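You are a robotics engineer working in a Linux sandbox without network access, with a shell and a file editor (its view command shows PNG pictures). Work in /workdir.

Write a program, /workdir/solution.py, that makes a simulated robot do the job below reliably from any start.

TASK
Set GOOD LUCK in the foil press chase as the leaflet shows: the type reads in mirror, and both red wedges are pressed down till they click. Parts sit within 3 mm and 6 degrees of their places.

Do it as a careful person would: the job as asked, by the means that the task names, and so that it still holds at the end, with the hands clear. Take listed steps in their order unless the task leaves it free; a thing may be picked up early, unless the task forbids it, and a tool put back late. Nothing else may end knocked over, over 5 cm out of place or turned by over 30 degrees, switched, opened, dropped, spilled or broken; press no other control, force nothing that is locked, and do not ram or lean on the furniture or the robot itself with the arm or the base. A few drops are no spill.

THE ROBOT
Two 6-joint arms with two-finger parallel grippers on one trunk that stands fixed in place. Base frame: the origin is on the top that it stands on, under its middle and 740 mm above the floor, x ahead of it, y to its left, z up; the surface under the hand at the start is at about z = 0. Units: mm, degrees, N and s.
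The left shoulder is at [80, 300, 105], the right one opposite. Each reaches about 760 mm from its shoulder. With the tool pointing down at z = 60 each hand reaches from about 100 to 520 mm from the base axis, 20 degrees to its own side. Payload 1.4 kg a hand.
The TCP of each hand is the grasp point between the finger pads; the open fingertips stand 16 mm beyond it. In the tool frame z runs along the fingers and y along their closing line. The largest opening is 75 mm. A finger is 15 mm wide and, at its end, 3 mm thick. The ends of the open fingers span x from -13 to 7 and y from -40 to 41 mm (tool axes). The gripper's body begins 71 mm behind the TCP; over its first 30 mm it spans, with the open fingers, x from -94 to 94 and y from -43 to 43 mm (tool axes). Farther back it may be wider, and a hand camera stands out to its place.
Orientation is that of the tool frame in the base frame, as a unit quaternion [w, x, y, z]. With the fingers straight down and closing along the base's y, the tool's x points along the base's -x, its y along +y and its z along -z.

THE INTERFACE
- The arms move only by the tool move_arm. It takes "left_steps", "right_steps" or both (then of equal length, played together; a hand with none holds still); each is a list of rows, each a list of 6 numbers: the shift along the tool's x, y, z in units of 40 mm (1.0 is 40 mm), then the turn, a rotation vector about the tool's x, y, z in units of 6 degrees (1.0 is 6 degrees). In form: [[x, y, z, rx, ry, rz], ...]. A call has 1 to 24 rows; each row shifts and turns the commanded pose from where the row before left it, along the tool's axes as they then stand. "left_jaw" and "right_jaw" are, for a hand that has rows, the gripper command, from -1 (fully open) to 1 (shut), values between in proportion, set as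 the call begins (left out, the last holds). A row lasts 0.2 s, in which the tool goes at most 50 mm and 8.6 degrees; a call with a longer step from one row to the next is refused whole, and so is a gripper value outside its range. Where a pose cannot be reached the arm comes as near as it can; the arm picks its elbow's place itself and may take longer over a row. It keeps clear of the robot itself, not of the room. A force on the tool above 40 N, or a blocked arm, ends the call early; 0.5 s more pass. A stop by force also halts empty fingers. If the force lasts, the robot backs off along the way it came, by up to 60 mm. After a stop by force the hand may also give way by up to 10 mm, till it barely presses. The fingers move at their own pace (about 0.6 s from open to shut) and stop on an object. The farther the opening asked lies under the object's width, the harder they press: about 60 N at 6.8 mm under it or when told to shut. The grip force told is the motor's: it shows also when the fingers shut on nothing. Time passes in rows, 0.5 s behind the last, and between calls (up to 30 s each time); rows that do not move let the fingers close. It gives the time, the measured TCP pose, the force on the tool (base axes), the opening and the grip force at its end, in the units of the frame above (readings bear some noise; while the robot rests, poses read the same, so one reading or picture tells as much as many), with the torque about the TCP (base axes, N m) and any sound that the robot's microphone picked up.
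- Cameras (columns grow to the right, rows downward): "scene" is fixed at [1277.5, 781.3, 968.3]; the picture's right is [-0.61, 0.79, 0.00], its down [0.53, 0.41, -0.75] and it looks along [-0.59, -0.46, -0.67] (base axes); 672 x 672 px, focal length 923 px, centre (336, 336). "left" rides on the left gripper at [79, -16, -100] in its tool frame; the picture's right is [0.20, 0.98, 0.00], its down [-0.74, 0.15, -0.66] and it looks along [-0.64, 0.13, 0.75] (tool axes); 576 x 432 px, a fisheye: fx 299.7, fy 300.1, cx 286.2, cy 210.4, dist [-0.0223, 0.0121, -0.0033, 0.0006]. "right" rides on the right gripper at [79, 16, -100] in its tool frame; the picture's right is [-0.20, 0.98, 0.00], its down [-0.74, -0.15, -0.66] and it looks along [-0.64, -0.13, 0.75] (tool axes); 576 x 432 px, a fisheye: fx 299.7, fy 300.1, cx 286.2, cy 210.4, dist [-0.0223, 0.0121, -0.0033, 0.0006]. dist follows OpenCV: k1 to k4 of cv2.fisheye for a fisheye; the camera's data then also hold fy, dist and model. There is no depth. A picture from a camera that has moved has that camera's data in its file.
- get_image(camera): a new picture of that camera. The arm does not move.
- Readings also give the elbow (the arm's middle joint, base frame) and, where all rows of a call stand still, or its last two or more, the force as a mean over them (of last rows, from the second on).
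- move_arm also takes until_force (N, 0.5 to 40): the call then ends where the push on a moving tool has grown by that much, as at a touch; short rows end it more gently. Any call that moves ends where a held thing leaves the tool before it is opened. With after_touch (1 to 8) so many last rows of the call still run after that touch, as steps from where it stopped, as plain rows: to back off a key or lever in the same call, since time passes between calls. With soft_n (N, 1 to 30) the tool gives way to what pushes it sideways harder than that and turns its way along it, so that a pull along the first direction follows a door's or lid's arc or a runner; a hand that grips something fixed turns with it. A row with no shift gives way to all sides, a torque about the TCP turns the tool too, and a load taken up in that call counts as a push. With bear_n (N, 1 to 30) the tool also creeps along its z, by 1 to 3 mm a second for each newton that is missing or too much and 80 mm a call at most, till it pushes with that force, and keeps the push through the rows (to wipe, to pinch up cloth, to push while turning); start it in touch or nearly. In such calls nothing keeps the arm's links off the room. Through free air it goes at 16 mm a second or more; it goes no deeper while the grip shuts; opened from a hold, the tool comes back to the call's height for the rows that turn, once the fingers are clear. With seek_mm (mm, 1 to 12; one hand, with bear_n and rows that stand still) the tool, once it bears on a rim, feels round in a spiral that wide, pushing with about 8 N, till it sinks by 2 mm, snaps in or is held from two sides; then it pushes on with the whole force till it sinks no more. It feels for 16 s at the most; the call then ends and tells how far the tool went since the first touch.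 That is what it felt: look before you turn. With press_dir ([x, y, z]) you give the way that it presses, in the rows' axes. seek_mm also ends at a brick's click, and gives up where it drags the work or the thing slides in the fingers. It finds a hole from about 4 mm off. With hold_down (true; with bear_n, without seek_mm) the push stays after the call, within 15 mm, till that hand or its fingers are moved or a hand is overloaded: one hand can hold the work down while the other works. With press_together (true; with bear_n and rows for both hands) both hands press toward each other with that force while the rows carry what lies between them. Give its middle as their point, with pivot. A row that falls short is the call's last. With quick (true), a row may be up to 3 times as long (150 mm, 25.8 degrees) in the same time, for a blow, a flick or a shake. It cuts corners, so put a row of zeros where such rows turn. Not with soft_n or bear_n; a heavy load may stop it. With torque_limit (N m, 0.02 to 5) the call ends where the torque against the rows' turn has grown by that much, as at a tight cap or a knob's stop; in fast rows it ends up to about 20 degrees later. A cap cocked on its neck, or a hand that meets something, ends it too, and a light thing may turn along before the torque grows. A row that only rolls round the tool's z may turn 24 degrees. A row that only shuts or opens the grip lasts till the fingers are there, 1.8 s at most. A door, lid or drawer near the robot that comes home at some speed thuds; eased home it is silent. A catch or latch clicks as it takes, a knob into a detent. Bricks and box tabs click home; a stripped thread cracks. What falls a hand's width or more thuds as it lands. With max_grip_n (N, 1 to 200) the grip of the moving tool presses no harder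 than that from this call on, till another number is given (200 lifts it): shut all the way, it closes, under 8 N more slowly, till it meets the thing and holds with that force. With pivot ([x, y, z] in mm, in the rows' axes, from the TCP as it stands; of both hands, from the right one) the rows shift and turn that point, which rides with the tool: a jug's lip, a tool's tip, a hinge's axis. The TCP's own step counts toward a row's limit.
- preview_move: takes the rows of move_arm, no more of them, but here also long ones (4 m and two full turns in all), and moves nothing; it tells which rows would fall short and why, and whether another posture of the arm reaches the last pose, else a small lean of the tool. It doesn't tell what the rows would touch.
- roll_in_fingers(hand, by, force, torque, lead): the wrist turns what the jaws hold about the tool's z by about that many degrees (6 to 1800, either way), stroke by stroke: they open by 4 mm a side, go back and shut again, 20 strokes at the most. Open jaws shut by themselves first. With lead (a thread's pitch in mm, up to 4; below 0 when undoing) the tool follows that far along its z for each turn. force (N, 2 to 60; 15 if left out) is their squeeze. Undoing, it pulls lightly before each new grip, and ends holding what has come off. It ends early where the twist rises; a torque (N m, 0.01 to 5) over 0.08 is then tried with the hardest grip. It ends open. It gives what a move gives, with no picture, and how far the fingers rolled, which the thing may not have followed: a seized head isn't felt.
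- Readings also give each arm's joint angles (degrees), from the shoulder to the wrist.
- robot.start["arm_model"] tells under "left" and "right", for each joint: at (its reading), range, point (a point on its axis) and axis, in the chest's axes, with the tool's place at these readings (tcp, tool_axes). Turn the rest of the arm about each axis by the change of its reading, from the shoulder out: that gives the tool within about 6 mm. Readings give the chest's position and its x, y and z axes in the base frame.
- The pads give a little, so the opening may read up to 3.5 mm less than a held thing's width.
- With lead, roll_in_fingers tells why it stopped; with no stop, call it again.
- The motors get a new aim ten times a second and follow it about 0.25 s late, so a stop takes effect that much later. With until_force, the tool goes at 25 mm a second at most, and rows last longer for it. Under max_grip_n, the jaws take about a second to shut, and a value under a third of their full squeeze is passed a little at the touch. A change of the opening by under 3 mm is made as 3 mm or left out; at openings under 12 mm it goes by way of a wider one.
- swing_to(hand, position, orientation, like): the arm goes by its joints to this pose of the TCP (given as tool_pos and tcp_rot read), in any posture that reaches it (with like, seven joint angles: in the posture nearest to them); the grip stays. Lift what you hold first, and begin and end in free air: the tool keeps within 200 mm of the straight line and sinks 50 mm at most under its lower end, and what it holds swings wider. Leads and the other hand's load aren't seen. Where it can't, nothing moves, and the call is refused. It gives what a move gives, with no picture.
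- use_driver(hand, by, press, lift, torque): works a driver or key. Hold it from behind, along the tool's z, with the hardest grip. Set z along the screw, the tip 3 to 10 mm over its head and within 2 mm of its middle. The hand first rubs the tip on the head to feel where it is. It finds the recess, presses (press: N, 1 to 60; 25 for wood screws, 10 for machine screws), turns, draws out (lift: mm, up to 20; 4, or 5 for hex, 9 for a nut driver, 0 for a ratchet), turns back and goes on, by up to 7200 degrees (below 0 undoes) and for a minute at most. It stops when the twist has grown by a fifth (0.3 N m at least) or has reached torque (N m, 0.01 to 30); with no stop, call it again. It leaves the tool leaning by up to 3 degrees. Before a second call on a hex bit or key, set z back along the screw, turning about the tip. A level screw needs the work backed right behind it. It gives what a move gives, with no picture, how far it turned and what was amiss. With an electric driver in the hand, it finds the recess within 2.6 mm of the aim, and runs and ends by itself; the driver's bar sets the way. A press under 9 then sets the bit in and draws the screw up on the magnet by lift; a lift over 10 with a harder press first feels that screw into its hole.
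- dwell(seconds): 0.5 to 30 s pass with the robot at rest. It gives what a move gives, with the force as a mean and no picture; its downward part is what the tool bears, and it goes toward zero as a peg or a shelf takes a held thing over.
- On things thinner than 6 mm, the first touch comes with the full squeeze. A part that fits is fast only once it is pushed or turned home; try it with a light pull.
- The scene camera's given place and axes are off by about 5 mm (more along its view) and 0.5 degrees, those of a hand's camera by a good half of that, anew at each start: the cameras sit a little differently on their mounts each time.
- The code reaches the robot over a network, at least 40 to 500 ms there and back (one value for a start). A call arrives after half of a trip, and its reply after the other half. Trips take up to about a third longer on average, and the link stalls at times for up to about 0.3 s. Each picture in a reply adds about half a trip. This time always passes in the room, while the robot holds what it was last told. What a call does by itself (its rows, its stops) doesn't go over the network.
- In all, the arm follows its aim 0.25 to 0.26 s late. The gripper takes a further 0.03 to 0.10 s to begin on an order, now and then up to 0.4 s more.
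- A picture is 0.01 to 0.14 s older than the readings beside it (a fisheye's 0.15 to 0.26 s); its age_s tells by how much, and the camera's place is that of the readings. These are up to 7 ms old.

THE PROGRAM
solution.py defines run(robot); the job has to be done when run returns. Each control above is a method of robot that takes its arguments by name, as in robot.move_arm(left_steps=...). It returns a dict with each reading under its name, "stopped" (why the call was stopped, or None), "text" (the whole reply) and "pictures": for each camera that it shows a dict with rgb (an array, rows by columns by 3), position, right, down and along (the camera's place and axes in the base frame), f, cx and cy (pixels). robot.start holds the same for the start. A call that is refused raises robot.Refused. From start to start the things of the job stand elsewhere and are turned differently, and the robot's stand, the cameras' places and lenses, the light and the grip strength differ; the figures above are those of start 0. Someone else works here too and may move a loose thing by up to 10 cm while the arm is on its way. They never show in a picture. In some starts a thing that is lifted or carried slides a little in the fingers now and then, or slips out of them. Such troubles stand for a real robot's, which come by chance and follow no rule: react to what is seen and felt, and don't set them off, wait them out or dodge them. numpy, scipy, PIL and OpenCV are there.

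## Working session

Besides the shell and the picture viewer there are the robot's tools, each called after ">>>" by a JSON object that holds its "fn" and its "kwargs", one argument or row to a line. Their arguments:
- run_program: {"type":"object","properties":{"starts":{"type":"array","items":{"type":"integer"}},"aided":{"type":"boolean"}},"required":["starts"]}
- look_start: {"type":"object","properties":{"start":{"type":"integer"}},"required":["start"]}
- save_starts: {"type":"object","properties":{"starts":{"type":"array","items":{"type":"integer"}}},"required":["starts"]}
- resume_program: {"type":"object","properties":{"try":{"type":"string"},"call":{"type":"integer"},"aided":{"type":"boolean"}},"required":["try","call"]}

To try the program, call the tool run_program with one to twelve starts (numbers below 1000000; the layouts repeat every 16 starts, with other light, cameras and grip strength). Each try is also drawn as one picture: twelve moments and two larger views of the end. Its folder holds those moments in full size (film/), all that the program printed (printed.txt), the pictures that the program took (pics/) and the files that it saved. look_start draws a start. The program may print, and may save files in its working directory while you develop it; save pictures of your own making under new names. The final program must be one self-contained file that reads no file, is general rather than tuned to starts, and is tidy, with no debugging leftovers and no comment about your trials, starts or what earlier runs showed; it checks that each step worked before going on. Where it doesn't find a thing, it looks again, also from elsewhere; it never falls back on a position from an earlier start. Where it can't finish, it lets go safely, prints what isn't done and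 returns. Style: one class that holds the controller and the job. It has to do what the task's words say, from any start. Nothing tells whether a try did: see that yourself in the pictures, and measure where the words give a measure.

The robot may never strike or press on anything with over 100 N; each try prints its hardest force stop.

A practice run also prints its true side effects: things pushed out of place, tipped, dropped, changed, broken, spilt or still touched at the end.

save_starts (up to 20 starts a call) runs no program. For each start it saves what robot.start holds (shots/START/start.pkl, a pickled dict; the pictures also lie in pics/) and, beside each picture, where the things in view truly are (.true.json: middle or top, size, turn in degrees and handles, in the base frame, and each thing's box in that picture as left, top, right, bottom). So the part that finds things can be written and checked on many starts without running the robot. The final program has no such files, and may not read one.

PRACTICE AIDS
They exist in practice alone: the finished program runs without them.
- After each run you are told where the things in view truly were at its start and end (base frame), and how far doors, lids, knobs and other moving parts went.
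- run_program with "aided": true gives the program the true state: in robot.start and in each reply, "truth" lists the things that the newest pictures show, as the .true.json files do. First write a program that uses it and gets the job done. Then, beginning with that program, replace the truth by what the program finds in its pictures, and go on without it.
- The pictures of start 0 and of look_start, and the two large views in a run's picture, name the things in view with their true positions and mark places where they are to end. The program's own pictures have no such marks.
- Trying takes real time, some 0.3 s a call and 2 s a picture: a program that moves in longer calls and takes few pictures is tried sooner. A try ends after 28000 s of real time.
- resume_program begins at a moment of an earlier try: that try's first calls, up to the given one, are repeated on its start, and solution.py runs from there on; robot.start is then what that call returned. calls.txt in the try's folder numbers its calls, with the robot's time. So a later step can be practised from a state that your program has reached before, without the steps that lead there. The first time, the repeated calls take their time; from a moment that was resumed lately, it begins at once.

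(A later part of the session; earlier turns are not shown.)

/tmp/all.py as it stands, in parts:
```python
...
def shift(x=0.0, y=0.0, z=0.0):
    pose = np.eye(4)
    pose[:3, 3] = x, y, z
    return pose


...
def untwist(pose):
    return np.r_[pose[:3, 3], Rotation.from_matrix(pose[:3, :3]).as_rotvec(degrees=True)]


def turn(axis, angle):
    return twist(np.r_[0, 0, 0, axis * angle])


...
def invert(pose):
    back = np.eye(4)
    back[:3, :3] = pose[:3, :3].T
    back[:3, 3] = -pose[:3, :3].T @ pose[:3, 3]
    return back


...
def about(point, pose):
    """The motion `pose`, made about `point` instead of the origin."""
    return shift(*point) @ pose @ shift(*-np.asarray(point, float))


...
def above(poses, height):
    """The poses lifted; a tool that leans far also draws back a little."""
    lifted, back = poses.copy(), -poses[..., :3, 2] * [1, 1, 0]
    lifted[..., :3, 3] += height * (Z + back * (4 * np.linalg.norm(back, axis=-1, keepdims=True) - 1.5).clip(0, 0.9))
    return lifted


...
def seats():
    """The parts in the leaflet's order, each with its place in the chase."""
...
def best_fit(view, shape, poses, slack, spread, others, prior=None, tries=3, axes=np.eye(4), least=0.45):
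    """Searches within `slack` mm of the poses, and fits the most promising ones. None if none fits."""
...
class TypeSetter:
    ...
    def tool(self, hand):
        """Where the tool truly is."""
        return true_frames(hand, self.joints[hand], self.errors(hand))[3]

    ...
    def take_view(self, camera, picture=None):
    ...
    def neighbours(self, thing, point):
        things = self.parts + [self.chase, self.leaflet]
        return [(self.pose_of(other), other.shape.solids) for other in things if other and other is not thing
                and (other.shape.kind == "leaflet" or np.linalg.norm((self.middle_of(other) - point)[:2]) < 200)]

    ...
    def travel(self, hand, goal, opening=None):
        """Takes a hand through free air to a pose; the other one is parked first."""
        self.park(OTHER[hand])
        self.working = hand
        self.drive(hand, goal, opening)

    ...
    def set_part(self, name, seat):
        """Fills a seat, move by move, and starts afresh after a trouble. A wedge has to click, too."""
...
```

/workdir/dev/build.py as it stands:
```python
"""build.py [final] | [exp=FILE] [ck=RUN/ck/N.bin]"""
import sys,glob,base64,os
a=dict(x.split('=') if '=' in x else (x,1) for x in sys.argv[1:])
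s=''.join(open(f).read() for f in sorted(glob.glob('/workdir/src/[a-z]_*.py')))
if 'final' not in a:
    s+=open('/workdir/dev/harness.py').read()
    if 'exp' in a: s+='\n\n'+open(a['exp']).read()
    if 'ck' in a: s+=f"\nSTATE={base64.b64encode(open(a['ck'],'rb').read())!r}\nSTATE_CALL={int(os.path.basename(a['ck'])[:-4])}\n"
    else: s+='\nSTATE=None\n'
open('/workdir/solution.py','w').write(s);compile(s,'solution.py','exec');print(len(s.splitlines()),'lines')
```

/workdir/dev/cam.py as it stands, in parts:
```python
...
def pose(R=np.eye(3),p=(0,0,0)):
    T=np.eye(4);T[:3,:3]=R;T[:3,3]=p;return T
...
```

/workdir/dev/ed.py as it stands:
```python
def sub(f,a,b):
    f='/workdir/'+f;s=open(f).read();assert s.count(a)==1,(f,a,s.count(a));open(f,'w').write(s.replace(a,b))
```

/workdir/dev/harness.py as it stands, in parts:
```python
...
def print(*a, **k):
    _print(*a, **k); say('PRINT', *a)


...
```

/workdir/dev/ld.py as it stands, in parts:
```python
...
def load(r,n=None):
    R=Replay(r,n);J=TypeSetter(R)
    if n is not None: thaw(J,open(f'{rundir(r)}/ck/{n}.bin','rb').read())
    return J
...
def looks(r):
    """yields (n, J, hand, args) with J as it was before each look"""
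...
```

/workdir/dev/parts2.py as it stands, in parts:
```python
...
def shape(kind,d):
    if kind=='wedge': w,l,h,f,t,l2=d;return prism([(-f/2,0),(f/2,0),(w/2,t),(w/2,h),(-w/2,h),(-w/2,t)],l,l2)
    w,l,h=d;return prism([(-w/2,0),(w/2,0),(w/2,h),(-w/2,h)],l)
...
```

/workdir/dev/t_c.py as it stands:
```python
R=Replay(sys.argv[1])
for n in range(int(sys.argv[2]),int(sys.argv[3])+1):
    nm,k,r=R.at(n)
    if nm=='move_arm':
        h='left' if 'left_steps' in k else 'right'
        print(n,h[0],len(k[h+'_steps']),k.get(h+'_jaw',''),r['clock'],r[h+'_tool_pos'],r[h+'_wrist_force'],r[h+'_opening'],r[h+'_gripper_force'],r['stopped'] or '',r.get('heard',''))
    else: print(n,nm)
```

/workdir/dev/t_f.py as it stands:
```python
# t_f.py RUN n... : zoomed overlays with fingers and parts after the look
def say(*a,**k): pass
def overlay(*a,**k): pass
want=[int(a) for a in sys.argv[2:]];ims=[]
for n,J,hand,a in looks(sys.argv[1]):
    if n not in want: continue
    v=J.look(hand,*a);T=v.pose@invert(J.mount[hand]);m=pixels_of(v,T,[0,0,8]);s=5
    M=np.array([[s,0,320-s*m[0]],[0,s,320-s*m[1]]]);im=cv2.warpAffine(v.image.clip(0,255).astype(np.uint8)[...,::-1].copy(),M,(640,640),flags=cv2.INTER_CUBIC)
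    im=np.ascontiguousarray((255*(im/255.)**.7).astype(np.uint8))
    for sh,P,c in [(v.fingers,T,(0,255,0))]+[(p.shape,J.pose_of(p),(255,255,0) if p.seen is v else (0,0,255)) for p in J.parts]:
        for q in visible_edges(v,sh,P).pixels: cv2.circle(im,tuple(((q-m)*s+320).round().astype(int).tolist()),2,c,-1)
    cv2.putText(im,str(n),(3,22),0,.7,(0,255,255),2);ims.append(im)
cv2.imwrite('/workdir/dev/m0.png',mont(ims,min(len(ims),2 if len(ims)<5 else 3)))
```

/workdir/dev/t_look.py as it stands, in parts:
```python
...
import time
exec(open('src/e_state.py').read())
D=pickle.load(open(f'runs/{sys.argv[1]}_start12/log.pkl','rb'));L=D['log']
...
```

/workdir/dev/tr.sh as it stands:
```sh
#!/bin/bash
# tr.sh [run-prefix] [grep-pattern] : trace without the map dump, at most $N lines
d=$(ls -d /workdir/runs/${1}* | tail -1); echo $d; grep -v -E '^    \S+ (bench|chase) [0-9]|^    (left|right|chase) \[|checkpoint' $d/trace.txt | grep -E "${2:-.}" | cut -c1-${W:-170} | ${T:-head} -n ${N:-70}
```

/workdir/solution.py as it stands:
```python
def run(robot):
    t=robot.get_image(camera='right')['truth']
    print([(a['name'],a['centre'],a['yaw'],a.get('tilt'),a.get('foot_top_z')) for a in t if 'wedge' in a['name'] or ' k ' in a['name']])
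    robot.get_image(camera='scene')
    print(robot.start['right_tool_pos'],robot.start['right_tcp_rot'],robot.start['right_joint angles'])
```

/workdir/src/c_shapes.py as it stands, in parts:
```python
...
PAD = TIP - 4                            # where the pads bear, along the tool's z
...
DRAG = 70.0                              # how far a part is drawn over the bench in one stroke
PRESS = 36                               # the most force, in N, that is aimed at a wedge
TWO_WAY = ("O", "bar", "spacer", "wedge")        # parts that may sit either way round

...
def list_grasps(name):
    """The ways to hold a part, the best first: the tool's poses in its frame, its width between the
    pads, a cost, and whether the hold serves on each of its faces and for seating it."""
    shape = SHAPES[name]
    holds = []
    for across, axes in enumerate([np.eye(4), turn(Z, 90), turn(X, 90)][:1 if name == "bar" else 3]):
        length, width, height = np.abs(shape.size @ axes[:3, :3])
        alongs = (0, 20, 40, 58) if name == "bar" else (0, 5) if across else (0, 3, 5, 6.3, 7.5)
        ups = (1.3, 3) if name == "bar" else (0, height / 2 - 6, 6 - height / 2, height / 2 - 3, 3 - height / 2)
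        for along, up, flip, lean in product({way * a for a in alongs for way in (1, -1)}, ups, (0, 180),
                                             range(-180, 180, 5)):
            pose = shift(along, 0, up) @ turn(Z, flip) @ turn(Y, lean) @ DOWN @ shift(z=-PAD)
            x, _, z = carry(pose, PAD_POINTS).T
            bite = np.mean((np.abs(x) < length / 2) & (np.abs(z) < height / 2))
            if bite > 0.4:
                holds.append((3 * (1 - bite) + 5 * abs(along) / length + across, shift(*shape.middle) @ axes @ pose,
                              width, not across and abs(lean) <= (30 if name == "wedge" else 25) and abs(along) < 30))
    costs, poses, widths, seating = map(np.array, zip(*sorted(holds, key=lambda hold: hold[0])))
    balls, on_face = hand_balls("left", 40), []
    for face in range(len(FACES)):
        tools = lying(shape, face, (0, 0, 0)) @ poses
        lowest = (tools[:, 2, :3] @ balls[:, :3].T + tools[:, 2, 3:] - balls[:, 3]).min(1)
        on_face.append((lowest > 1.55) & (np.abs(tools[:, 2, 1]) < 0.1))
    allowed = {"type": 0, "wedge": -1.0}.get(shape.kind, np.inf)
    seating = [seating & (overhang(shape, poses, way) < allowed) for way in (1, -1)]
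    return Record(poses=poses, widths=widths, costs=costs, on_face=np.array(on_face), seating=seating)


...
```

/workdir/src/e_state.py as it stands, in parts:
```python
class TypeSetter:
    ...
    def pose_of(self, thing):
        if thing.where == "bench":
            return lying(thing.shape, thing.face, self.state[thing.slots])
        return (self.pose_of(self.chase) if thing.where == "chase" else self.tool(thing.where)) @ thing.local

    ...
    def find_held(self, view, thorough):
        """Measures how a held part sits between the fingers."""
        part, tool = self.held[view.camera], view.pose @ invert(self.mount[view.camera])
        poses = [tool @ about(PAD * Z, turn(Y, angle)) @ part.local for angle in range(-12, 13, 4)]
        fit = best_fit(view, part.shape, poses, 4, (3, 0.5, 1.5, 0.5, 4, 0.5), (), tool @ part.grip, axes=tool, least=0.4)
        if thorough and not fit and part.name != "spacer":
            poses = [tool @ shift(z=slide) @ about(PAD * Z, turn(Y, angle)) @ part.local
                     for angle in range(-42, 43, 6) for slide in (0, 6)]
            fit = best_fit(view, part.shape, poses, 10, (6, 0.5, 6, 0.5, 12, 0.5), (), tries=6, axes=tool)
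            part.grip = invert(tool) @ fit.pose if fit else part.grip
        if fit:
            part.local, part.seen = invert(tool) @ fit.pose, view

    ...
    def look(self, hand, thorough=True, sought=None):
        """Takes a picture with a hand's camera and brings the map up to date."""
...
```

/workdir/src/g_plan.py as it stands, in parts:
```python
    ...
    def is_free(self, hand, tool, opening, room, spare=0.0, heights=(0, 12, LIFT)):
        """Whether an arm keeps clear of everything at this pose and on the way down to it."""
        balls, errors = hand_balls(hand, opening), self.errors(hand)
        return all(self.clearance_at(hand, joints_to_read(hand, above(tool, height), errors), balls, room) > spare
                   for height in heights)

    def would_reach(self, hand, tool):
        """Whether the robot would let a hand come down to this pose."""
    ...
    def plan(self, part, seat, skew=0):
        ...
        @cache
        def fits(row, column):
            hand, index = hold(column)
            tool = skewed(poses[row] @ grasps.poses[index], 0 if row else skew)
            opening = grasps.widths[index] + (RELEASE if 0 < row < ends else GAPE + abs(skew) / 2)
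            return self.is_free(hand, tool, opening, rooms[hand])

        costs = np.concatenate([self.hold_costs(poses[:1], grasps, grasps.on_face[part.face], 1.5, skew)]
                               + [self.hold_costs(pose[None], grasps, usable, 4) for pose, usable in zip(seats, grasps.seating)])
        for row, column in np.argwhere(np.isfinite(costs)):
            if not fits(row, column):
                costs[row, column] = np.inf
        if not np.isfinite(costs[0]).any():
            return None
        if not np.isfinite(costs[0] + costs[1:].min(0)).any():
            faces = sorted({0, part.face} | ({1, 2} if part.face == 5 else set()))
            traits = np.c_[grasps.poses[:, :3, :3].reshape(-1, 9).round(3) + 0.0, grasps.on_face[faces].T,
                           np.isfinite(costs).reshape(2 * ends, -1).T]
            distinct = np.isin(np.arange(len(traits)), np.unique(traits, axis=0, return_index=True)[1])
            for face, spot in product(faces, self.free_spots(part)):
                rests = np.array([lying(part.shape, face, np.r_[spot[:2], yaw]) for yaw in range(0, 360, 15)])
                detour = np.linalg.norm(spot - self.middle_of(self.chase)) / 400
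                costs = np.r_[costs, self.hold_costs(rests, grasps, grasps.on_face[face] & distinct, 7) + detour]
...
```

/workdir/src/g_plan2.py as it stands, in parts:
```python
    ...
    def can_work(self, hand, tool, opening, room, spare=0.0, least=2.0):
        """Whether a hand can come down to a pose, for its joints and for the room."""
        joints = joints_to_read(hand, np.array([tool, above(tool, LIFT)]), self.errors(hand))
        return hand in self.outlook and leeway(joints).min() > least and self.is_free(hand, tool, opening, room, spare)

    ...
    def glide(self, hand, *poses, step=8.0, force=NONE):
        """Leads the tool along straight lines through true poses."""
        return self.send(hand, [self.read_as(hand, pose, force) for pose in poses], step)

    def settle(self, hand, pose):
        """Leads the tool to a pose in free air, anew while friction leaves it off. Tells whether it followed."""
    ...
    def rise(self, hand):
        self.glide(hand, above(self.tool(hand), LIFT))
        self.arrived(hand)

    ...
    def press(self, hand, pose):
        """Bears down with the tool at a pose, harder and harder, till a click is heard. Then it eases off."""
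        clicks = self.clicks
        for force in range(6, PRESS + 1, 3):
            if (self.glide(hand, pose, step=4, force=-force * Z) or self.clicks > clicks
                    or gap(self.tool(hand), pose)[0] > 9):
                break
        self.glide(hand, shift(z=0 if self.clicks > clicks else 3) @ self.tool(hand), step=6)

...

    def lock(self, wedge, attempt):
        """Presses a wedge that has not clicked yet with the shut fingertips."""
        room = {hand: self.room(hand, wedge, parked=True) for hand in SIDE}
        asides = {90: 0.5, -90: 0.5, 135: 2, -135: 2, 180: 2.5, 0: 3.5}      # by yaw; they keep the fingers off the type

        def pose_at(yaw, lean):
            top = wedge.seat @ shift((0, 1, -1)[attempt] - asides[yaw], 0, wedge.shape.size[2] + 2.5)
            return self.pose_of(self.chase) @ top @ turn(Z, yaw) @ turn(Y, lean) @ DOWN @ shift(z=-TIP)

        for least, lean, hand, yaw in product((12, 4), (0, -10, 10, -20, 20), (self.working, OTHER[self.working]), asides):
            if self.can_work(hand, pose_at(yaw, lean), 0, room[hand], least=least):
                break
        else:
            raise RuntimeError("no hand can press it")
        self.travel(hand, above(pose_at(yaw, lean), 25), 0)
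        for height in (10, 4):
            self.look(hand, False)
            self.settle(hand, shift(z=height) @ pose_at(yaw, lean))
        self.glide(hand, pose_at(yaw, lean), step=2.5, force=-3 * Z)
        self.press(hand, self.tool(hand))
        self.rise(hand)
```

>>> {"fn": "resume_program", "kwargs": {
  "try": "024_start51",
  "call": 501,
  "aided": true
}}

```text
start 51: the program ran to its end; ended at 871 s after 2 calls; force stops 0; side effects: type bar is still touched; type wedge is still touched; picture: runs/028_start51/film.png
truly, at the start (base frame, mm): line spacing bar middle [204.0, 118.0, 5.0], turned -29.0 degrees; end spacer middle [449.0, -510.0, 10.0], turned 30.0 degrees; letter g type block middle [308.0, -87.0, 12.0], turned 57.0 degrees; letter o type block middle [112.0, -30.0, 12.0], turned -150.0 degrees; letter o type block middle [466.0, -347.0, 12.0], turned -165.0 degrees; letter d type block middle [619.0, -521.0, 12.0], turned -119.0 degrees; end spacer middle [460.0, -158.0, 10.0], turned -2.0 degrees; letter l type block middle [162.0, -111.0, 12.0], turned 34.0 degrees; letter u type block middle [555.0, -245.0, 12.0], turned -148.0 degrees; letter c type block middle [497.0, -187.0, 12.0], turned -74.0 degrees; letter k type block middle [352.0, -57.0, 12.0], turned 169.0 degrees; locking wedge middle [707.0, -346.0, 7.0], turned 90.0 degrees; locking wedge middle [473.0, -560.0, 7.0], turned -27.0 degrees; letter t type block middle [516.0, -361.0, 12.0], turned -49.0 degrees; letter e type block middle [205.0, -134.0, 12.0], turned -45.0 degrees; leaflet middle [520.0, 59.0, 133.0], turned -51.0 degrees
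truly, at the end (base frame, mm): line spacing bar middle [343.0, -222.0, 11.0], turned -45.0 degrees; end spacer middle [365.0, -275.0, 16.0], turned -45.0 degrees; letter g type block middle [384.0, -232.0, 18.0], turned -45.0 degrees; letter o type block middle [351.0, -200.0, 18.0], turned 135.0 degrees; letter o type block middle [367.0, -216.0, 18.0], turned -45.0 degrees; letter d type block middle [336.0, -184.0, 18.0], turned -45.0 degrees; end spacer middle [396.0, -244.0, 16.0], turned -45.0 degrees; letter l type block middle [354.0, -264.0, 18.0], turned -45.0 degrees; letter u type block middle [338.0, -249.0, 18.0], turned -45.0 degrees; letter c type block middle [323.0, -233.0, 18.0], turned -45.0 degrees; letter k type block middle [306.0, -217.0, 18.0], turned -45.0 degrees; locking wedge middle [291.0, -202.0, 18.0], turned -45.0 degrees; locking wedge middle [322.0, -171.0, 17.0], turned 135.0 degrees; letter e type block middle [205.0, -134.0, 12.0], turned -45.0 degrees; letter t type block middle [516.0, -361.0, 12.0], turned -49.0 degrees; leaflet middle [520.0, 59.0, 133.0], turned -51.0 degrees
[('letter k type block', [306.0, -217.0, 18.0], -45.0, 0, [6.0, 29.0]), ('locking wedge', [291.0, -202.0, 18.0], -45.0, 1, [7.0, 28.0]), ('locking wedge', [322.0, -171.0, 17.0], 135.0, 0, [6.0, 27.0])]
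[284.1, -201.8, 25.9] [0.0, 0.921, -0.388, -0.019] [32.6, -2.8, 0.0, 130.2, 53.9, 88.2, -101.7]
```

View /workdir/dev/m0.png

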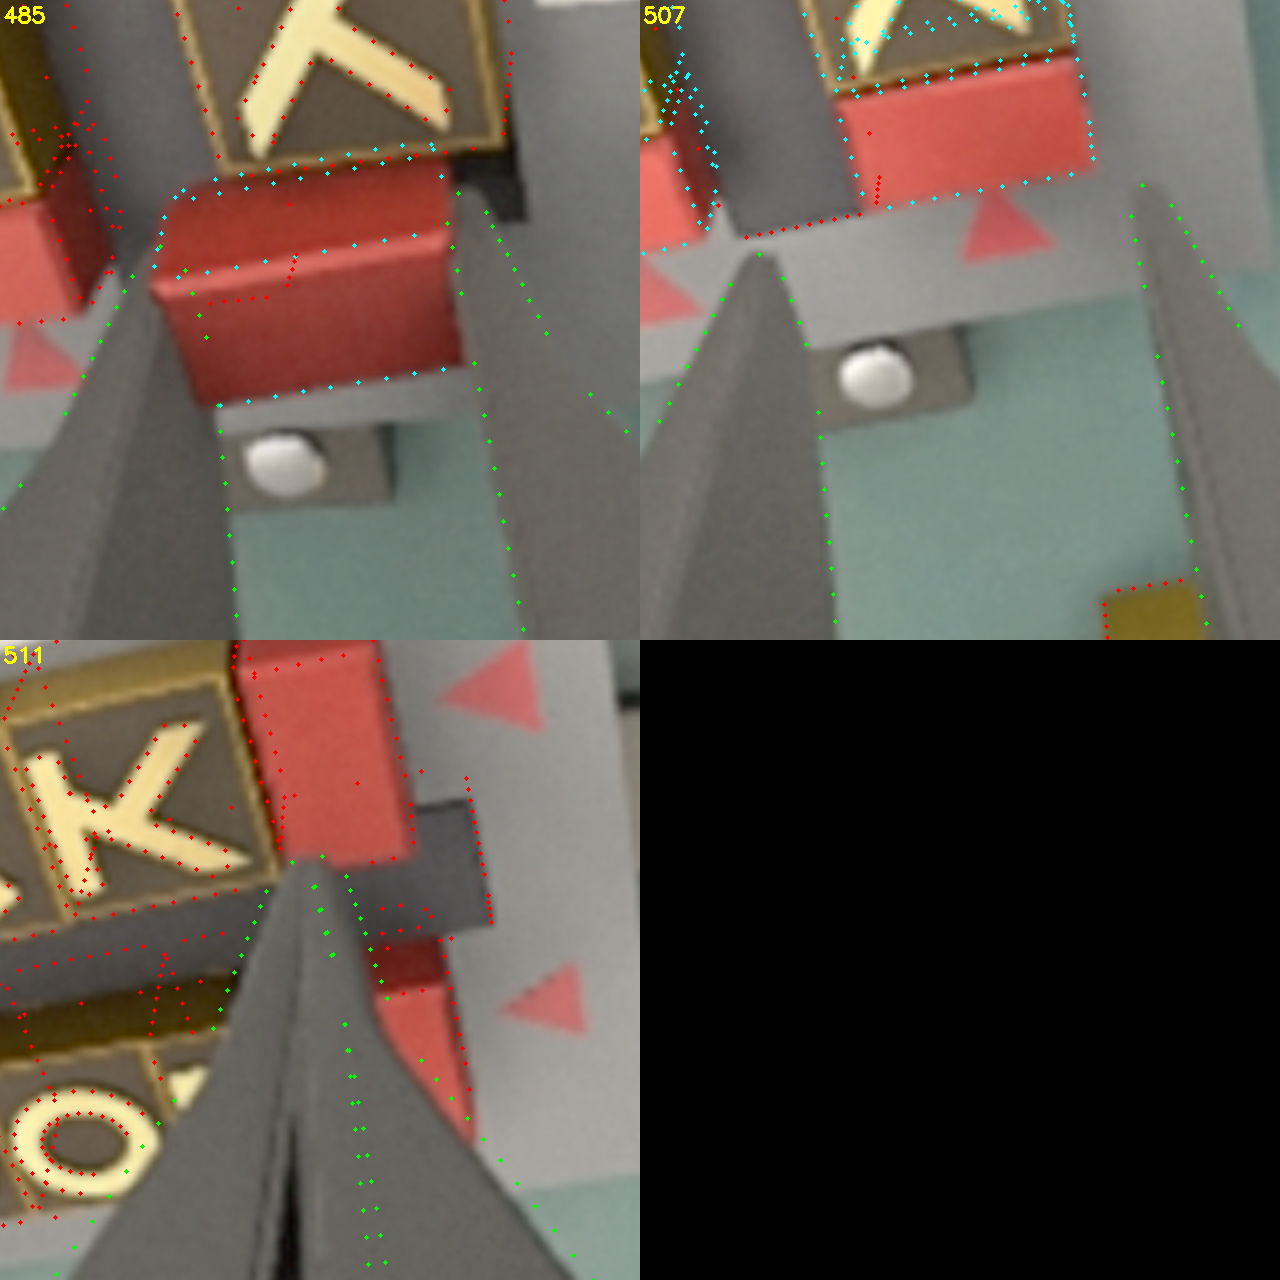

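```bash
cd /workdir && cat > /tmp/a.py <<'E'
for run in sys.argv[1:]:
  for n,J,hand,a in looks(run):
    part=J.held[hand]
    if not part or part.name!='wedge': continue
    view=J.take_view(hand);tool=view.pose@invert(J.mount[hand])
    out=[]
    for others in ((),J.neighbours(part,tool[:3,3])):
      for name,poses,slack,tries in (('wide',[tool @ about(PAD * Z, turn(Y, angle)) @ part.local for angle in range(-12, 13, 4)],4,3),('near',[tool@part.local],1,1)):
        fit=best_fit(view,part.shape,poses,slack,(3, 0.5, 1.5, 0.5, 4, 0.5),others,tool@part.grip,axes=tool,least=.1,tries=tries)
        out.append(f"{name} {fit.score:.2f} {fit.quality:.2f} {untwist(about(-PAD*Z,invert(tool)@fit.pose@invert(part.grip)))[[0,2,4]].round(1)}" if fit else 'None')
    print(run,n,a,*out,sep=' | ')
E
W=220 dev/py /tmp/a.py 023 024 020_start48 020_start53 020_start54
```

```text
023 | 439 | [] | wide 0.71 0.86 [-0.4  0.1  1.1] | near 0.71 0.84 [-0.4  0.2  1.1] | wide 0.71 0.86 [-0.4  0.1  1.1] | near 0.71 0.84 [-0.4  0.2  1.1]
023 | 459 | [] | wide 0.64 0.91 [-0.1  0.8 -1.8] | near 0.64 0.60 [ 0.5 -0.5 -0.7] | wide 0.64 0.91 [-0.1  0.8 -1.8] | near 0.64 0.60 [ 0.5 -0.5 -0.7]
023 | 478 | [] | wide 0.59 0.72 [-0.5  1.  -0.4] | near 0.59 0.72 [-0.5  1.  -0.4] | wide 0.59 0.72 [-0.5  1.  -0.4] | near 0.59 0.72 [-0.5  1.  -0.4]
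023 | 480 | [False] | wide 0.57 0.63 [-0.4  0.3  8.4] | near 0.56 0.60 [ 0.6 -0.5  0.9] | wide 0.64 0.81 [ 0.4 -0.2  0.4] | near 0.64 0.81 [ 0.3 -0.1  0.3]
023 | 570 | [] | wide 0.61 0.80 [-0.4  1.7 -1.2] | near 0.61 0.80 [-0.4  1.8 -1.2] | wide 0.61 0.80 [-0.4  1.7 -1.2] | near 0.61 0.80 [-0.4  1.8 -1.2]
023 | 572 | [False] | wide 0.62 0.80 [-0.2  1.1 -1.7] | near 0.62 0.80 [-0.2  1.1 -1.7] | wide 0.65 0.80 [-0.1  1.2 -1.3] | near 0.65 0.80 [-0.1  1.2 -1.3]
023 | 602 | [] | wide 0.72 0.90 [0.5 0.7 0.8] | near 0.72 0.90 [0.6 0.6 0.8] | wide 0.72 0.90 [0.5 0.7 0.8] | near 0.72 0.90 [0.6 0.6 0.8]
023 | 623 | [] | wide 0.68 0.91 [-0.2  1.  -2. ] | near 0.66 0.69 [ 0.8 -0.7  1.8] | wide 0.68 0.91 [-0.2  1.  -2. ] | near 0.66 0.69 [ 0.8 -0.7  1.8]
023 | 643 | [] | wide 0.56 0.67 [-0.8  1.2 -1.1] | near 0.56 0.67 [-0.8  1.2 -1.1] | wide 0.56 0.67 [-0.8  1.2 -1.1] | near 0.56 0.67 [-0.8  1.2 -1.1]
023 | 645 | [False] | wide 0.53 0.63 [-0.1  0.1  8.9] | near 0.54 0.63 [0.2 0.  0.8] | wide 0.63 0.87 [-0.2  0.5 -0.1] | near 0.63 0.90 [-0.2  0.5 -0.1]
023 | 655 | [] | wide 0.58 0.73 [-0.9  1.1 -1.6] | near 0.52 0.60 [-1.  -0.3  3.3] | wide 0.58 0.73 [-0.9  1.1 -1.6] | near 0.52 0.60 [-1.  -0.3  3.3]
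023 | 657 | [False] | wide 0.66 0.84 [-0.7  1.  -0.6] | near 0.66 0.84 [-0.7  1.  -0.6] | wide 0.66 0.84 [-0.7  1.  -0.6] | near 0.66 0.84 [-0.7  1.  -0.6]
024 | 389 | [] | wide 0.67 0.91 [-1.5 -1.2  4.1] | near 0.66 0.90 [-2.1 -0.1  2.7] | wide 0.67 0.91 [-1.5 -1.2  4.1] | near 0.66 0.90 [-2.1 -0.1  2.7]
024 | 407 | [] | wide 0.75 0.84 [-1.8 -0.4 -0.6] | near 0.75 0.84 [-1.8 -0.3 -0.7] | wide 0.75 0.84 [-1.8 -0.4 -0.6] | near 0.75 0.84 [-1.8 -0.3 -0.7]
024 | 409 | [False] | wide 0.69 0.76 [-1.5 -0.7 -0.2] | near 0.68 0.76 [-1.4 -0.8 -0. ] | wide 0.70 0.89 [-1.6 -0.5 10. ] | near 0.69 0.81 [-0.9 -1.3  1.7]
024 | 442 | [] | wide 0.53 0.79 [-0.2  1.1 11.4] | near 0.38 0.54 [-0.3 -1.6  4.8] | wide 0.53 0.79 [-0.2  1.1 11.4] | near 0.38 0.54 [-0.3 -1.6  4.8]
024 | 459 | [] | wide 0.67 0.96 [-2.  -0.4  3.8] | near 0.67 0.91 [-2.1 -0.3  3.8] | wide 0.67 0.96 [-2.  -0.4  3.8] | near 0.67 0.91 [-2.1 -0.3  3.8]
024 | 483 | [] | wide 0.75 0.80 [-1.6 -1.5 -0.4] | near 0.75 0.61 [-1.4 -1.6  0.5] | wide 0.75 0.80 [-1.6 -1.5 -0.4] | near 0.75 0.61 [-1.4 -1.6  0.5]
024 | 485 | [False] | wide 0.69 0.82 [-1.8 -1.2 -0.4] | near 0.69 0.82 [-1.7 -1.3 -0.1] | wide 0.69 0.89 [-1.8 -1.2 -0.5] | near 0.69 0.89 [-1.8 -1.2 -0.5]
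020_start48 | 444 | [] | wide 0.66 0.92 [ 0.3  0.2 -1. ] | near 0.68 0.78 [0.3 0.3 3.6] | wide 0.66 0.92 [ 0.3  0.2 -1. ] | near 0.68 0.78 [0.3 0.3 3.6]
020_start48 | 460 | [] | wide 0.65 0.89 [ 0.6  0.6 -0.1] | near 0.65 0.89 [ 0.6  0.6 -0.1] | wide 0.65 0.89 [ 0.6  0.6 -0.1] | near 0.65 0.89 [ 0.6  0.6 -0.1]
020_start48 | 462 | [False] | wide 0.56 0.67 [0.  0.2 8.2] | near 0.55 0.64 [ 0.8  0.4 -0.2] | wide 0.67 0.91 [0.  0.2 8.3] | near 0.66 0.84 [ 1.2 -0.1  0.4]
020_start48 | 493 | [] | wide 0.66 0.88 [0.6 0.2 3.4] | near 0.66 0.86 [0.6 0.2 3.4] | wide 0.66 0.88 [0.6 0.2 3.4] | near 0.66 0.86 [0.6 0.2 3.4]
020_start48 | 508 | [] | wide 0.67 0.91 [ 0.5 -0.1  0.3] | near 0.67 0.91 [0.4 0.1 3.5] | wide 0.67 0.91 [ 0.5 -0.1  0.3] | near 0.67 0.91 [0.4 0.1 3.5]
020_start48 | 524 | [] | wide 0.64 0.87 [ 0.1  0.7 -0.6] | near 0.64 0.89 [ 0.1  0.7 -0.6] | wide 0.64 0.87 [ 0.1  0.7 -0.6] | near 0.64 0.89 [ 0.1  0.7 -0.6]
020_start48 | 526 | [False] | wide 0.54 0.70 [ 0.   0.6 -1.5] | near 0.52 0.67 [ 0.7 -0.3 -0.9] | wide 0.67 0.96 [ 0.8 -0.4 -0.6] | near 0.67 0.96 [ 0.8 -0.4 -0.6]
020_start53 | 414 | [] | wide 0.65 1.00 [-0.9  0.4 -0.3] | near 0.65 0.96 [-0.8  0.3 -0. ] | wide 0.65 1.00 [-0.9  0.4 -0.3] | near 0.65 0.96 [-0.8  0.3 -0. ]
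020_start53 | 432 | [] | wide 0.66 0.91 [-0.1  0.1 -0.8] | near 0.65 0.91 [-0.1  0.  -0.9] | wide 0.66 0.91 [-0.1  0.1 -0.8] | near 0.65 0.91 [-0.1  0.  -0.9]
020_start53 | 434 | [False] | wide 0.58 0.72 [ 0.1 -0.2 -0.7] | near 0.57 0.70 [-0.6 -0.2  6.6] | wide 0.64 1.00 [ 0.1 -0.2 -0.7] | near 0.65 0.93 [-0.4 -0.4  6.7]
020_start53 | 469 | [] | wide 0.73 0.95 [0.5 0.1 1.7] | near 0.73 0.95 [0.5 0.1 1.7] | wide 0.73 0.95 [0.5 0.1 1.7] | near 0.73 0.95 [0.5 0.1 1.7]
020_start53 | 492 | [] | wide 0.66 1.00 [-0.7 -0.   2.1] | near 0.66 1.00 [-0.7 -0.1  2.1] | wide 0.66 1.00 [-0.7 -0.   2.1] | near 0.66 1.00 [-0.7 -0.1  2.1]
020_start53 | 511 | [] | wide 0.62 0.86 [-0.7 -0.2 -1. ] | near 0.62 0.84 [-0.7 -0.2 -1. ] | wide 0.62 0.86 [-0.7 -0.2 -1. ] | near 0.62 0.84 [-0.7 -0.2 -1. ]
020_start53 | 513 | [False] | wide 0.54 0.75 [-0.5 -0.4 -1.3] | near 0.55 0.76 [-0.5 -0.5 -1.1] | wide 0.65 0.96 [-1.7  0.1  6.3] | near 0.66 1.00 [-0.4 -0.5 -1. ]
020_start54 | 328 | [] | wide 0.68 0.80 [-0.3  0.1  1.2] | near 0.68 0.80 [-0.3  0.1  1.2] | wide 0.68 0.80 [-0.3  0.1  1.2] | near 0.68 0.80 [-0.3  0.1  1.2]
020_start54 | 345 | [] | wide 0.64 1.00 [-0.   0.1  3.6] | near 0.64 0.89 [-0.   0.1  3.3] | wide 0.64 1.00 [-0.   0.1  3.6] | near 0.64 0.89 [-0.   0.1  3.3]
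020_start54 | 361 | [] | wide 0.72 0.80 [-0.2  0.3 -0.3] | near 0.72 0.80 [-0.3  0.3 -0.3] | wide 0.72 0.80 [-0.2  0.3 -0.3] | near 0.72 0.80 [-0.3  0.3 -0.3]
020_start54 | 363 | [False] | wide 0.70 0.91 [ 0.  -0.1 -0.5] | near 0.70 0.91 [ 0.  -0.1 -0.5] | wide 0.67 0.91 [ 0.4 -0.5  0.4] | near 0.67 0.85 [ 0.3 -0.5  0.3]
020_start54 | 395 | [] | wide 0.66 0.75 [ 0.6 -0.4  1.2] | near 0.66 0.75 [ 0.6 -0.4  1.2] | wide 0.66 0.75 [ 0.6 -0.4  1.2] | near 0.66 0.75 [ 0.6 -0.4  1.2]
020_start54 | 412 | [] | wide 0.66 0.83 [-0.1  0.7  3.7] | near 0.66 0.74 [-0.1  0.6  2.4] | wide 0.66 0.83 [-0.1  0.7  3.7] | near 0.66 0.74 [-0.1  0.6  2.4]
020_start54 | 429 | [] | wide 0.70 0.84 [-0.2  0.3 -0.3] | near 0.70 0.84 [-0.2  0.3 -0.3] | wide 0.70 0.84 [-0.2  0.3 -0.3] | near 0.70 0.84 [-0.2  0.3 -0.3]
020_start54 | 431 | [False] | wide 0.68 0.91 [ 0.  -0.1 -0.5] | near 0.68 0.91 [ 0.  -0.  -0.5] | wide 0.68 0.91 [ 0.  -0.1 -0.5] | near 0.68 0.91 [ 0.  -0.  -0.5]
```

```bash
cd /workdir && cat > /tmp/e.py <<'E'
exec(open('/workdir/dev/ed.py').read())
sub('src/c_shapes.py','''PRESS = 36                               # the most force, in N, that is aimed at a wedge
''','''PRESS = 33                               # the force, in N, at which pressing on a wedge is given up
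''')
sub('src/c_shapes.py','''        for along, up, flip, lean in product(''','''        ups += (height / 2 - 2,) * (name == "wedge" and not across)
        for along, up, flip, lean in product(''')
sub('src/g_plan2.py','''        for force in range(6, PRESS + 1, 3):
            if (self.glide(hand, pose, step=4, force=-force * Z) or self.clicks > clicks
                    or gap(self.tool(hand), pose)[0] > 9):
                break
''','''        for force in range(6, PRESS + 10, 3):
            stopped = self.glide(hand, pose, step=4, force=-force * Z)
            strayed = np.linalg.norm((self.tool(hand) - pose)[:3, 3] / (12, 12, 25)) > 1
            if stopped or strayed or self.clicks > clicks or self.reply[hand + "_wrist_force"][2] > PRESS:
                break
''')
s=open('/workdir/src/g_plan2.py').read()
s=s[:s.index('    def lock(')]+'''    def lock(self, wedge, attempt):
        """Presses a wedge that has not clicked yet on its middle, with one edge of the shut fingertips."""
        room = {hand: self.room(hand, wedge, parked=True) for hand in SIDE}

        def pose_at(yaw, lean):
            top = wedge.seat @ shift(-0.5, (0, 2.5, -2.5)[attempt], wedge.shape.size[2] + 2)
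            edge_of_tips = shift(-6 if lean < 0 else 7.5, 0, -TIP)
            return self.pose_of(self.chase) @ top @ turn(Z, yaw) @ turn(Y, lean) @ DOWN @ edge_of_tips

        for least, lean, hand, yaw in product((12, 4), (-20, -30, 20), (self.working, OTHER[self.working]),
                                              (90, -90, 135, -135, 180, 45, -45, 0)):
            if self.can_work(hand, pose_at(yaw, lean), 0, room[hand], least=least) and self.would_reach(hand, pose_at(yaw, lean)):
                break
        else:
            raise RuntimeError("no hand can press it")
        self.travel(hand, above(pose_at(yaw, lean), 25), 0)
        for height in (10, 4):
            self.look(hand, False)
            self.settle(hand, shift(z=height) @ pose_at(yaw, lean))
        self.glide(hand, pose_at(yaw, lean), step=2.5, force=-3 * Z)
        self.press(hand, self.tool(hand))
        self.rise(hand)
'''
open('/workdir/src/g_plan2.py','w').write(s)
sub('src/g_plan.py','''        def fits(row, column):''','''        def fits(row, column, spare=0):''')
sub('src/g_plan.py','''            return self.is_free(hand, tool, opening, rooms[hand])''','''            return self.is_free(hand, tool, opening, rooms[hand], spare)''')
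sub('src/g_plan.py','''                costs[row, column] = np.inf
''','''                costs[row, column] = np.inf
            elif row and not fits(row, column, 2):
                costs[row, column] += 1.2
''')
sub('src/e_state.py','''        poses = [tool @ about(PAD * Z, turn(Y, angle)) @ part.local for angle in range(-12, 13, 4)]
        fit = best_fit(view, part.shape, poses, 4, (3, 0.5, 1.5, 0.5, 4, 0.5), (), tool @ part.grip, axes=tool, least=0.4)
''','''        others, last = self.neighbours(part, tool[:3, 3]), tool @ part.local
        poses = [tool @ about(PAD * Z, turn(Y, angle)) @ part.local for angle in range(-12, 13, 4)]
        fit = not thorough and best_fit(view, part.shape, [last], 3, (1.5, 0.5, 1, 0.5, 1, 0.5), others, last, axes=tool)
        fit = fit or best_fit(view, part.shape, poses, 4, (3, 0.5, 1.5, 0.5, 4, 0.5), others, tool @ part.grip,
                              axes=tool, least=0.4)
''')
E
python /tmp/e.py; cat > /tmp/a.py <<'E'
import io,contextlib
for run in sys.argv[1:]:
  for n,J,hand,a in looks(run):
    part=J.held[hand]
    if not part or not a: continue
    before=part.local;view=J.take_view(hand)
    with contextlib.redirect_stdout(io.StringIO()): J.find_held(view,False)
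    print(n,part.name[:3],int(part.seen is view),*untwist(about(-PAD*Z,part.local@invert(before)))[[0,2,4]].round(1),end=' | ')
  print()
E
W=620 dev/py /tmp/a.py 023 024 020_start48 020_start53 020_start54 020_start61 019_start33; python dev/t_plan.py 11 3 12| cut -c1-250
```

```text
480 wed 1 0.1 -0.2 0.0 | 572 wed 1 -0.2 0.1 -0.0 | 645 wed 1 0.0 -0.0 0.3 | 657 wed 1 -0.0 0.2 0.7 | 
409 wed 1 0.4 -0.4 0.7 | 485 wed 1 0.1 -0.1 0.0 | 
75 bar 1 0.0 0.1 -0.1 | 105 spa 1 0.1 -0.0 0.0 | 128 spa 1 0.1 -0.2 -0.0 | 169 G 1 0.2 -0.2 0.1 | 192 O 1 -0.1 0.2 0.2 | 234 O 1 0.4 -0.3 0.6 | 257 D 1 0.4 -0.4 0.6 | 296 L 1 0.2 -0.2 0.2 | 322 U 1 0.2 -0.3 0.3 | 361 C 1 0.4 -0.5 0.3 | 418 K 1 0.4 -0.4 0.4 | 462 wed 1 -0.2 -0.3 0.1 | 526 wed 1 -0.1 -0.4 -0.0 | 
32 bar 1 -0.1 0.7 -0.4 | 67 spa 1 0.0 -0.1 -0.2 | 112 spa 1 0.0 -0.1 -0.1 | 158 G 1 0.1 -0.0 0.2 | 181 O 1 -0.1 0.1 -0.5 | 207 O 1 0.1 -0.1 -0.1 | 255 D 1 0.3 -0.3 0.3 | 285 L 1 -0.2 0.2 -0.2 | 338 U 1 -0.0 0.1 0.4 | 361 C 1 -0.2 0.2 -0.1 | 390 K 1 0.1 -0.1 -0.3 | 434 wed 1 -0.6 0.0 0.6 | 513 wed 1 -0.1 -0.5 -0.1 | 
33 bar 1 -0.0 0.1 -0.1 | 56 spa 1 -0.1 0.1 0.1 | 100 spa 1 -0.0 0.1 -0.1 | 127 G 1 0.2 -0.4 -0.1 | 151 O 1 0.1 -0.1 -0.1 | 177 O 1 0.4 -0.5 0.3 | 201 D 1 0.0 -0.1 -0.1 | 226 L 1 -0.1 0.1 0.0 | 252 U 1 -0.1 0.1 -0.2 | 280 C 1 -0.1 0.1 -0.1 | 306 K 1 0.2 -0.2 0.2 | 363 wed 1 0.0 -0.6 0.0 | 431 wed 1 -0.1 -0.5 -0.2 | 
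42 bar 0 0.0 0.0 0.0 | 54 bar 0 0.0 0.0 0.0 | 78 bar 1 2.2 0.1 -0.6 | 91 bar 1 -0.0 0.3 -0.2 | 127 spa 1 0.1 -0.2 -0.2 | 151 spa 1 0.3 -0.4 -0.1 | 176 G 1 0.5 -0.7 0.5 | 200 O 1 -0.0 0.1 0.3 | 224 O 1 0.3 -0.3 0.7 | 252 D 1 0.4 -0.4 0.4 | 291 L 1 0.2 -0.2 0.4 | 318 U 1 0.3 -0.3 0.4 | 373 C 1 0.4 -0.6 0.4 | 413 K 1 0.4 -0.5 0.2 | 476 wed 1 -0.1 -0.4 -0.1 | 546 wed 1 -0.1 -0.4 0.2 | 612 wed 1 -0.3 -0.3 0.3 | 
34 bar 1 0.1 0.1 -0.2 | 58 spa 1 0.5 -0.7 -0.1 | 84 spa 1 0.1 -0.1 0.0 | 128 G 1 0.0 -0.1 -0.1 | 155 O 1 0.1 -0.0 0.1 | 179 O 1 -0.6 0.7 -0.7 | 202 D 1 0.2 -0.1 0.7 | 229 L 1 0.2 -0.2 0.4 | 255 U 1 0.4 -0.5 0.3 | 284 C 1 0.1 -0.2 -0.3 | 311 K 1 -0.2 0.3 -0.2 | 351 wed 1 0.1 -0.6 0.7 | 360 wed 1 -0.0 -0.5 -0.2 | 426 wed 1 -0.3 -0.1 -0.0 | 
11 22 34 bar:r-5 | spacer:r15 r-10 | spacer:r-45 r-5 | G:r0 r-10 | O:r-5 | O:r-5 | D:r-30 r-10 | L:r-15 | U:r-5 | C:r0 r-10 | K:r-10 | wedge:r-30 r-50 r-30 | wedge:r30 r-50 r-30 
3 18 30 bar:r-5 | spacer:r-10 | spacer:r-5 | G:r-10 | O:r-5 | O:r0 | D:r-35 r0 | L:r-5 | U:r-15 r-5 | C:r5 | K:r5 | wedge:r-45 r-50 r0 | wedge:r-50 r0 
12 18 34 bar:r-5 | spacer:r0 | spacer:l-5 | G:l5 r0 | O:l-5 | O:r-5 | D:l0 | L:r0 | U:r-10 | C:l0 | K:l10 r0 | wedge:r-50 r-5 | wedge:r0 r-50 r-5 
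```

```bash
cd /workdir && cat > dev/mkck.py <<'E'
"""mkck.py RUN LOOK: makes a checkpoint just before that look"""
import sys,pickle,glob,os
d=sorted(glob.glob(f'/workdir/runs/{sys.argv[1]}*'))[-1];n=int(sys.argv[2])
import types
blob=pickle.load(open(d+'/looks.pkl','rb'))[n][0];os.makedirs(d+'/ck',exist_ok=True);open(f'{d}/ck/{n-1}.bin','wb').write(blob);print(f'{d}/ck/{n-1}.bin')
E
python dev/mkck.py 023 500; cat > dev/x8.py <<'E'
def experiment(J):
    J.look('left')
    for name, seat in seats()[11:]:
        J.set_part(name, seat)
E
python dev/build.py exp=dev/x8.py ck=runs/023_start61/ck/499.bin
```

```text
/workdir/runs/023_start61/ck/499.bin
2060 lines
```

>>> {"fn": "resume_program", "kwargs": {
  "try": "023_start61",
  "call": 499
}}

```text
start 61: the program ran to its end; ended at 1021 s after 85 calls; force stops 0; side effects: none; picture: runs/029_start61/film.png
truly, at the start (base frame, mm): line spacing bar middle [589.0, 315.0, 5.0], turned -9.0 degrees; end spacer middle [309.0, 220.0, 10.0], turned 20.0 degrees; letter g type block middle [514.0, 72.0, 12.0], turned 160.0 degrees; letter o type block middle [449.0, 331.0, 12.0], turned -107.0 degrees; letter o type block middle [471.0, 287.0, 12.0], turned 73.0 degrees; letter d type block middle [230.0, 323.0, 12.0], turned 87.0 degrees; end spacer middle [307.0, 115.0, 10.0], turned 172.0 degrees; letter l type block middle [659.0, 187.0, 12.0], turned 104.0 degrees; letter u type block middle [65.0, 123.0, 12.0], turned -174.0 degrees; letter c type block middle [753.0, 182.0, 12.0], turned 179.0 degrees; letter k type block middle [711.0, 153.0, 12.0], turned 99.0 degrees; locking wedge middle [113.0, 43.0, 7.0], turned 131.0 degrees; locking wedge middle [137.0, 183.0, 7.0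], turned -154.0 degrees; leaflet middle [440.0, -133.0, 133.0], turned 171.0 degrees; letter t type block middle [230.0, 140.0, 12.0], turned 176.0 degrees; letter e type block middle [610.0, 200.0, 12.0], turned 180.0 degrees
truly, at the end (base frame, mm): line spacing bar middle [450.0, 165.0, 11.0], turned 0.0 degrees; end spacer middle [398.0, 187.0, 16.0], turned 0.0 degrees; letter g type block middle [415.0, 143.0, 18.0], turned -180.0 degrees; letter o type block middle [460.0, 143.0, 18.0], turned -180.0 degrees; letter o type block middle [437.0, 143.0, 18.0], turned 0.0 degrees; letter d type block middle [482.0, 143.0, 18.0], turned -180.0 degrees; end spacer middle [397.0, 143.0, 16.0], turned -180.0 degrees; letter l type block middle [413.0, 187.0, 18.0], turned -180.0 degrees; letter u type block middle [435.0, 187.0, 18.0], turned -180.0 degrees; letter c type block middle [457.0, 187.0, 18.0], turned -180.0 degrees; letter k type block middle [481.0, 187.0, 18.0], turned -180.0 degrees; locking wedge middle [501.0, 143.0, 17.0], turned -180.0 degrees; locking wedge middle [501.0, 187.0, 17.0], turned 0.0 degrees; letter e type block middle [609.0, 202.0, 12.0], turned 176.0 degrees; leaflet middle [440.0, -133.0, 133.0], turned 171.0 degrees; leaflet middle [450.0, -571.0, 133.0], turned 0.0 degrees
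```

```bash
cd /workdir && N=30 W=150 dev/tr.sh 029 'stage|heard|STOP|raised|> lock|SEATED|held|> insert'; N=70 W=130 dev/py dev/t_c.py 029 505 522;  N=30 W=150 dev/tr.sh 020_start61 '^ *\[[3-9][0-9]\].*(look|raised|enter|insert|grip)|held bar'; dev/py dev/t_f.py 020_start61 40 42 52 54 
```

```text
/workdir/runs/029_start61
[500] 876s > lock <wedge> 0
  [515] heard snap
[517] SEATED wedge [ 0.6  0.1  2.   0.7  0.8 -0.2]
    held wedge True [ 0.8  0.2  0.8 -0.   1.4  0.1] 
    held wedge True [-0.  -0.   1.1  0.1 -2.1 -0. ] 
[564] 985s > insert <wedge> [-51. -22.   6.]h0 [503.4 192.    6. ]h180
    held wedge True [ 0.3  0.1  0.7 -0.  -0.6  0.1] 
    [567] stage wedge at [ 0.1  5.  14.3  6.9 -0.3  0. ] F [-1.3  0.7  0.2] open 24.2
    held wedge True [ 0.7  0.1  0.2  0.  -0.6  0.2] 
    [569] stage wedge at [ 1.7  4.7  7.9  6.9 -0.5 -0.2] F [-5.1 -0.   2.7] open 24.2
    [570] stage wedge at [ 1.6 -2.1  4.1  6.6 -0.5 -0.1] F [1.4 2.6 0.4] open 24.2
    [571] stage wedge at [ 0.4 -0.7  1.5  4.5 -0.  -0.1] F [2.3 1.4 0.3] open 24.2
    [572] stage wedge at [ 0.8  0.6 -0.3  0.9 -0.2 -0.4] F [2.1 0.6 1.8] open 24.2
    [573] stage wedge at [ 0.7  0.5 -0.6  0.6 -0.5 -0.1] F [-8.1  1.5  6.2] open 24.2
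  [579] heard snap
[584] SEATED wedge [ 1.1  0.3  1.3  0.6  0.3 -0.3]
505 l 2  884.8 [503.5, 137.7, 59.1] [-0.5, -1.0, 0.2] 0.0 38.2  
506 get_image
507 l 2  886.5 [503.8, 136.6, 54.0] [-1.3, 0.1, 1.7] 0.0 38.4  
508 l 2  887.6 [504.2, 136.9, 53.0] [-2.0, 0.3, -1.4] 0.0 38.4  
509 l 8  890.0 [503.8, 137.8, 47.9] [1.6, -0.3, 4.5] 0.0 38.7  
510 l 5  891.7 [503.4, 137.9, 46.8] [-0.6, 0.5, 6.2] 0.0 38.5  
511 l 5  893.5 [503.2, 138.5, 46.0] [0.2, 0.0, 9.2] 0.0 38.8  
512 l 4  895.1 [502.7, 138.6, 45.2] [-1.2, 0.2, 11.0] 0.0 38.2  
513 l 4  896.6 [502.5, 139.0, 44.4] [0.6, -0.4, 14.8] 0.0 38.7  
514 l 4  898.2 [501.5, 139.5, 43.5] [-1.5, -0.9, 16.7] 0.0 37.6  
515 l 4  899.8 [501.2, 137.6, 41.9] [2.6, -0.1, 20.5] 0.0 38.5  snap
516 l 14  903.4 [502.9, 135.9, 47.1] [-2.0, 0.8, 1.2] 0.0 38.4  
517 l 7  905.5 [504.8, 136.2, 85.0] [-0.9, -0.1, -0.4] 0.0 37.9  
518 preview_move
519 preview_move
520 l 22  915.2 [137.5, 177.0, 57.3] [0.4, 0.8, 0.1] 0.0 38.3  
521 l 1 -0.040000000000000036 916.6 [136.8, 177.6, 56.9] [0.0, -0.4, 0.2] 39.1 0.1  
522 get_image
/workdir/runs/020_start61
  [30] look left [138.6  10.2  93.7]h-165 - - wedge wedge NEW [('U', 0, 66, 125)]  0.4s
[30] 60s > grip <bar> <left lean 20 seats True n 1 skew 0 goal [451. 166.]>
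  [34] look left [584.8 319.5  54.5]h171 - - L E bar NEW [('spacer', 1, 591, 474)]  0.4s
  [36] look left [586.7 318.7  18.2]h171 - - bar   0.1s
[37] < grip True cpu 0.6
[38] 74s > insert <bar> [0. 0. 6.]h0 [451.4 166.4   6. ]h-180
    held bar True [-0.1 -0.   2.  -0.  -1.6  0.5] 
  [40] look left [445.1 168.8  54.3]h179 C - G O O bar^   0.4s
[40] 76s > enter <bar> [0. 0. 6.]h0 0
    held bar False [-0.1 -0.   2.  -0.  -1.6  0.5] 
  [42] look left [448.9 169.6  44. ]h178 C -    0.1s
[50] < enter False cpu 0.2
    held bar True [-1.1  0.3  2.4 -0.   2.1  0.1] 
  [52] look left [449.8 161.5  68.9]h-180 C - G O O bar^   0.4s
[52] 95s > enter <bar> [0. 0. 6.]h0 1
    held bar False [-1.1  0.3  2.4 -0.   2.1  0.1] 
  [54] look left [449.2 167.6  46.3]h177 C -    0.1s
[61] < enter True cpu 0.2
  [65] look left [453.7 165.3  70.9]h180 C - G O O bar* NEW [('spacer', 3, 496, 352)]  0.5s
[65] 115s > grip <bar> <left lean 5 seats True n 1 skew 0 goal [452. 166.]>
  [68] look left [461.4 164.9  68.2]h180 C - G E O O bar*  GONE ['spacer'] 0.4s
  [70] look left [462.1 165.4  28.2]h180 C -    0.1s
[73] < grip True cpu 0.6
[74] 128s > insert <bar> [0. 0. 6.]h0 [451.5 166.1   6. ]h-180
    held bar True [ 5.5  0.2 -1.5 -0.  -3.9  0.1] WIDE
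  [76] look left [454.  167.6  60.9]h180 C - G O O bar^   0.3s
[76] 129s > enter <bar> [0. 0. 6.]h0 0
    held bar True [ 2.2 -0.1  0.1 -0.  -0.6  0.1] 
  [78] look left [463.9 169.1  47.8]h-180 C - bar^   0.1s
[87] < enter False cpu 0.2
```

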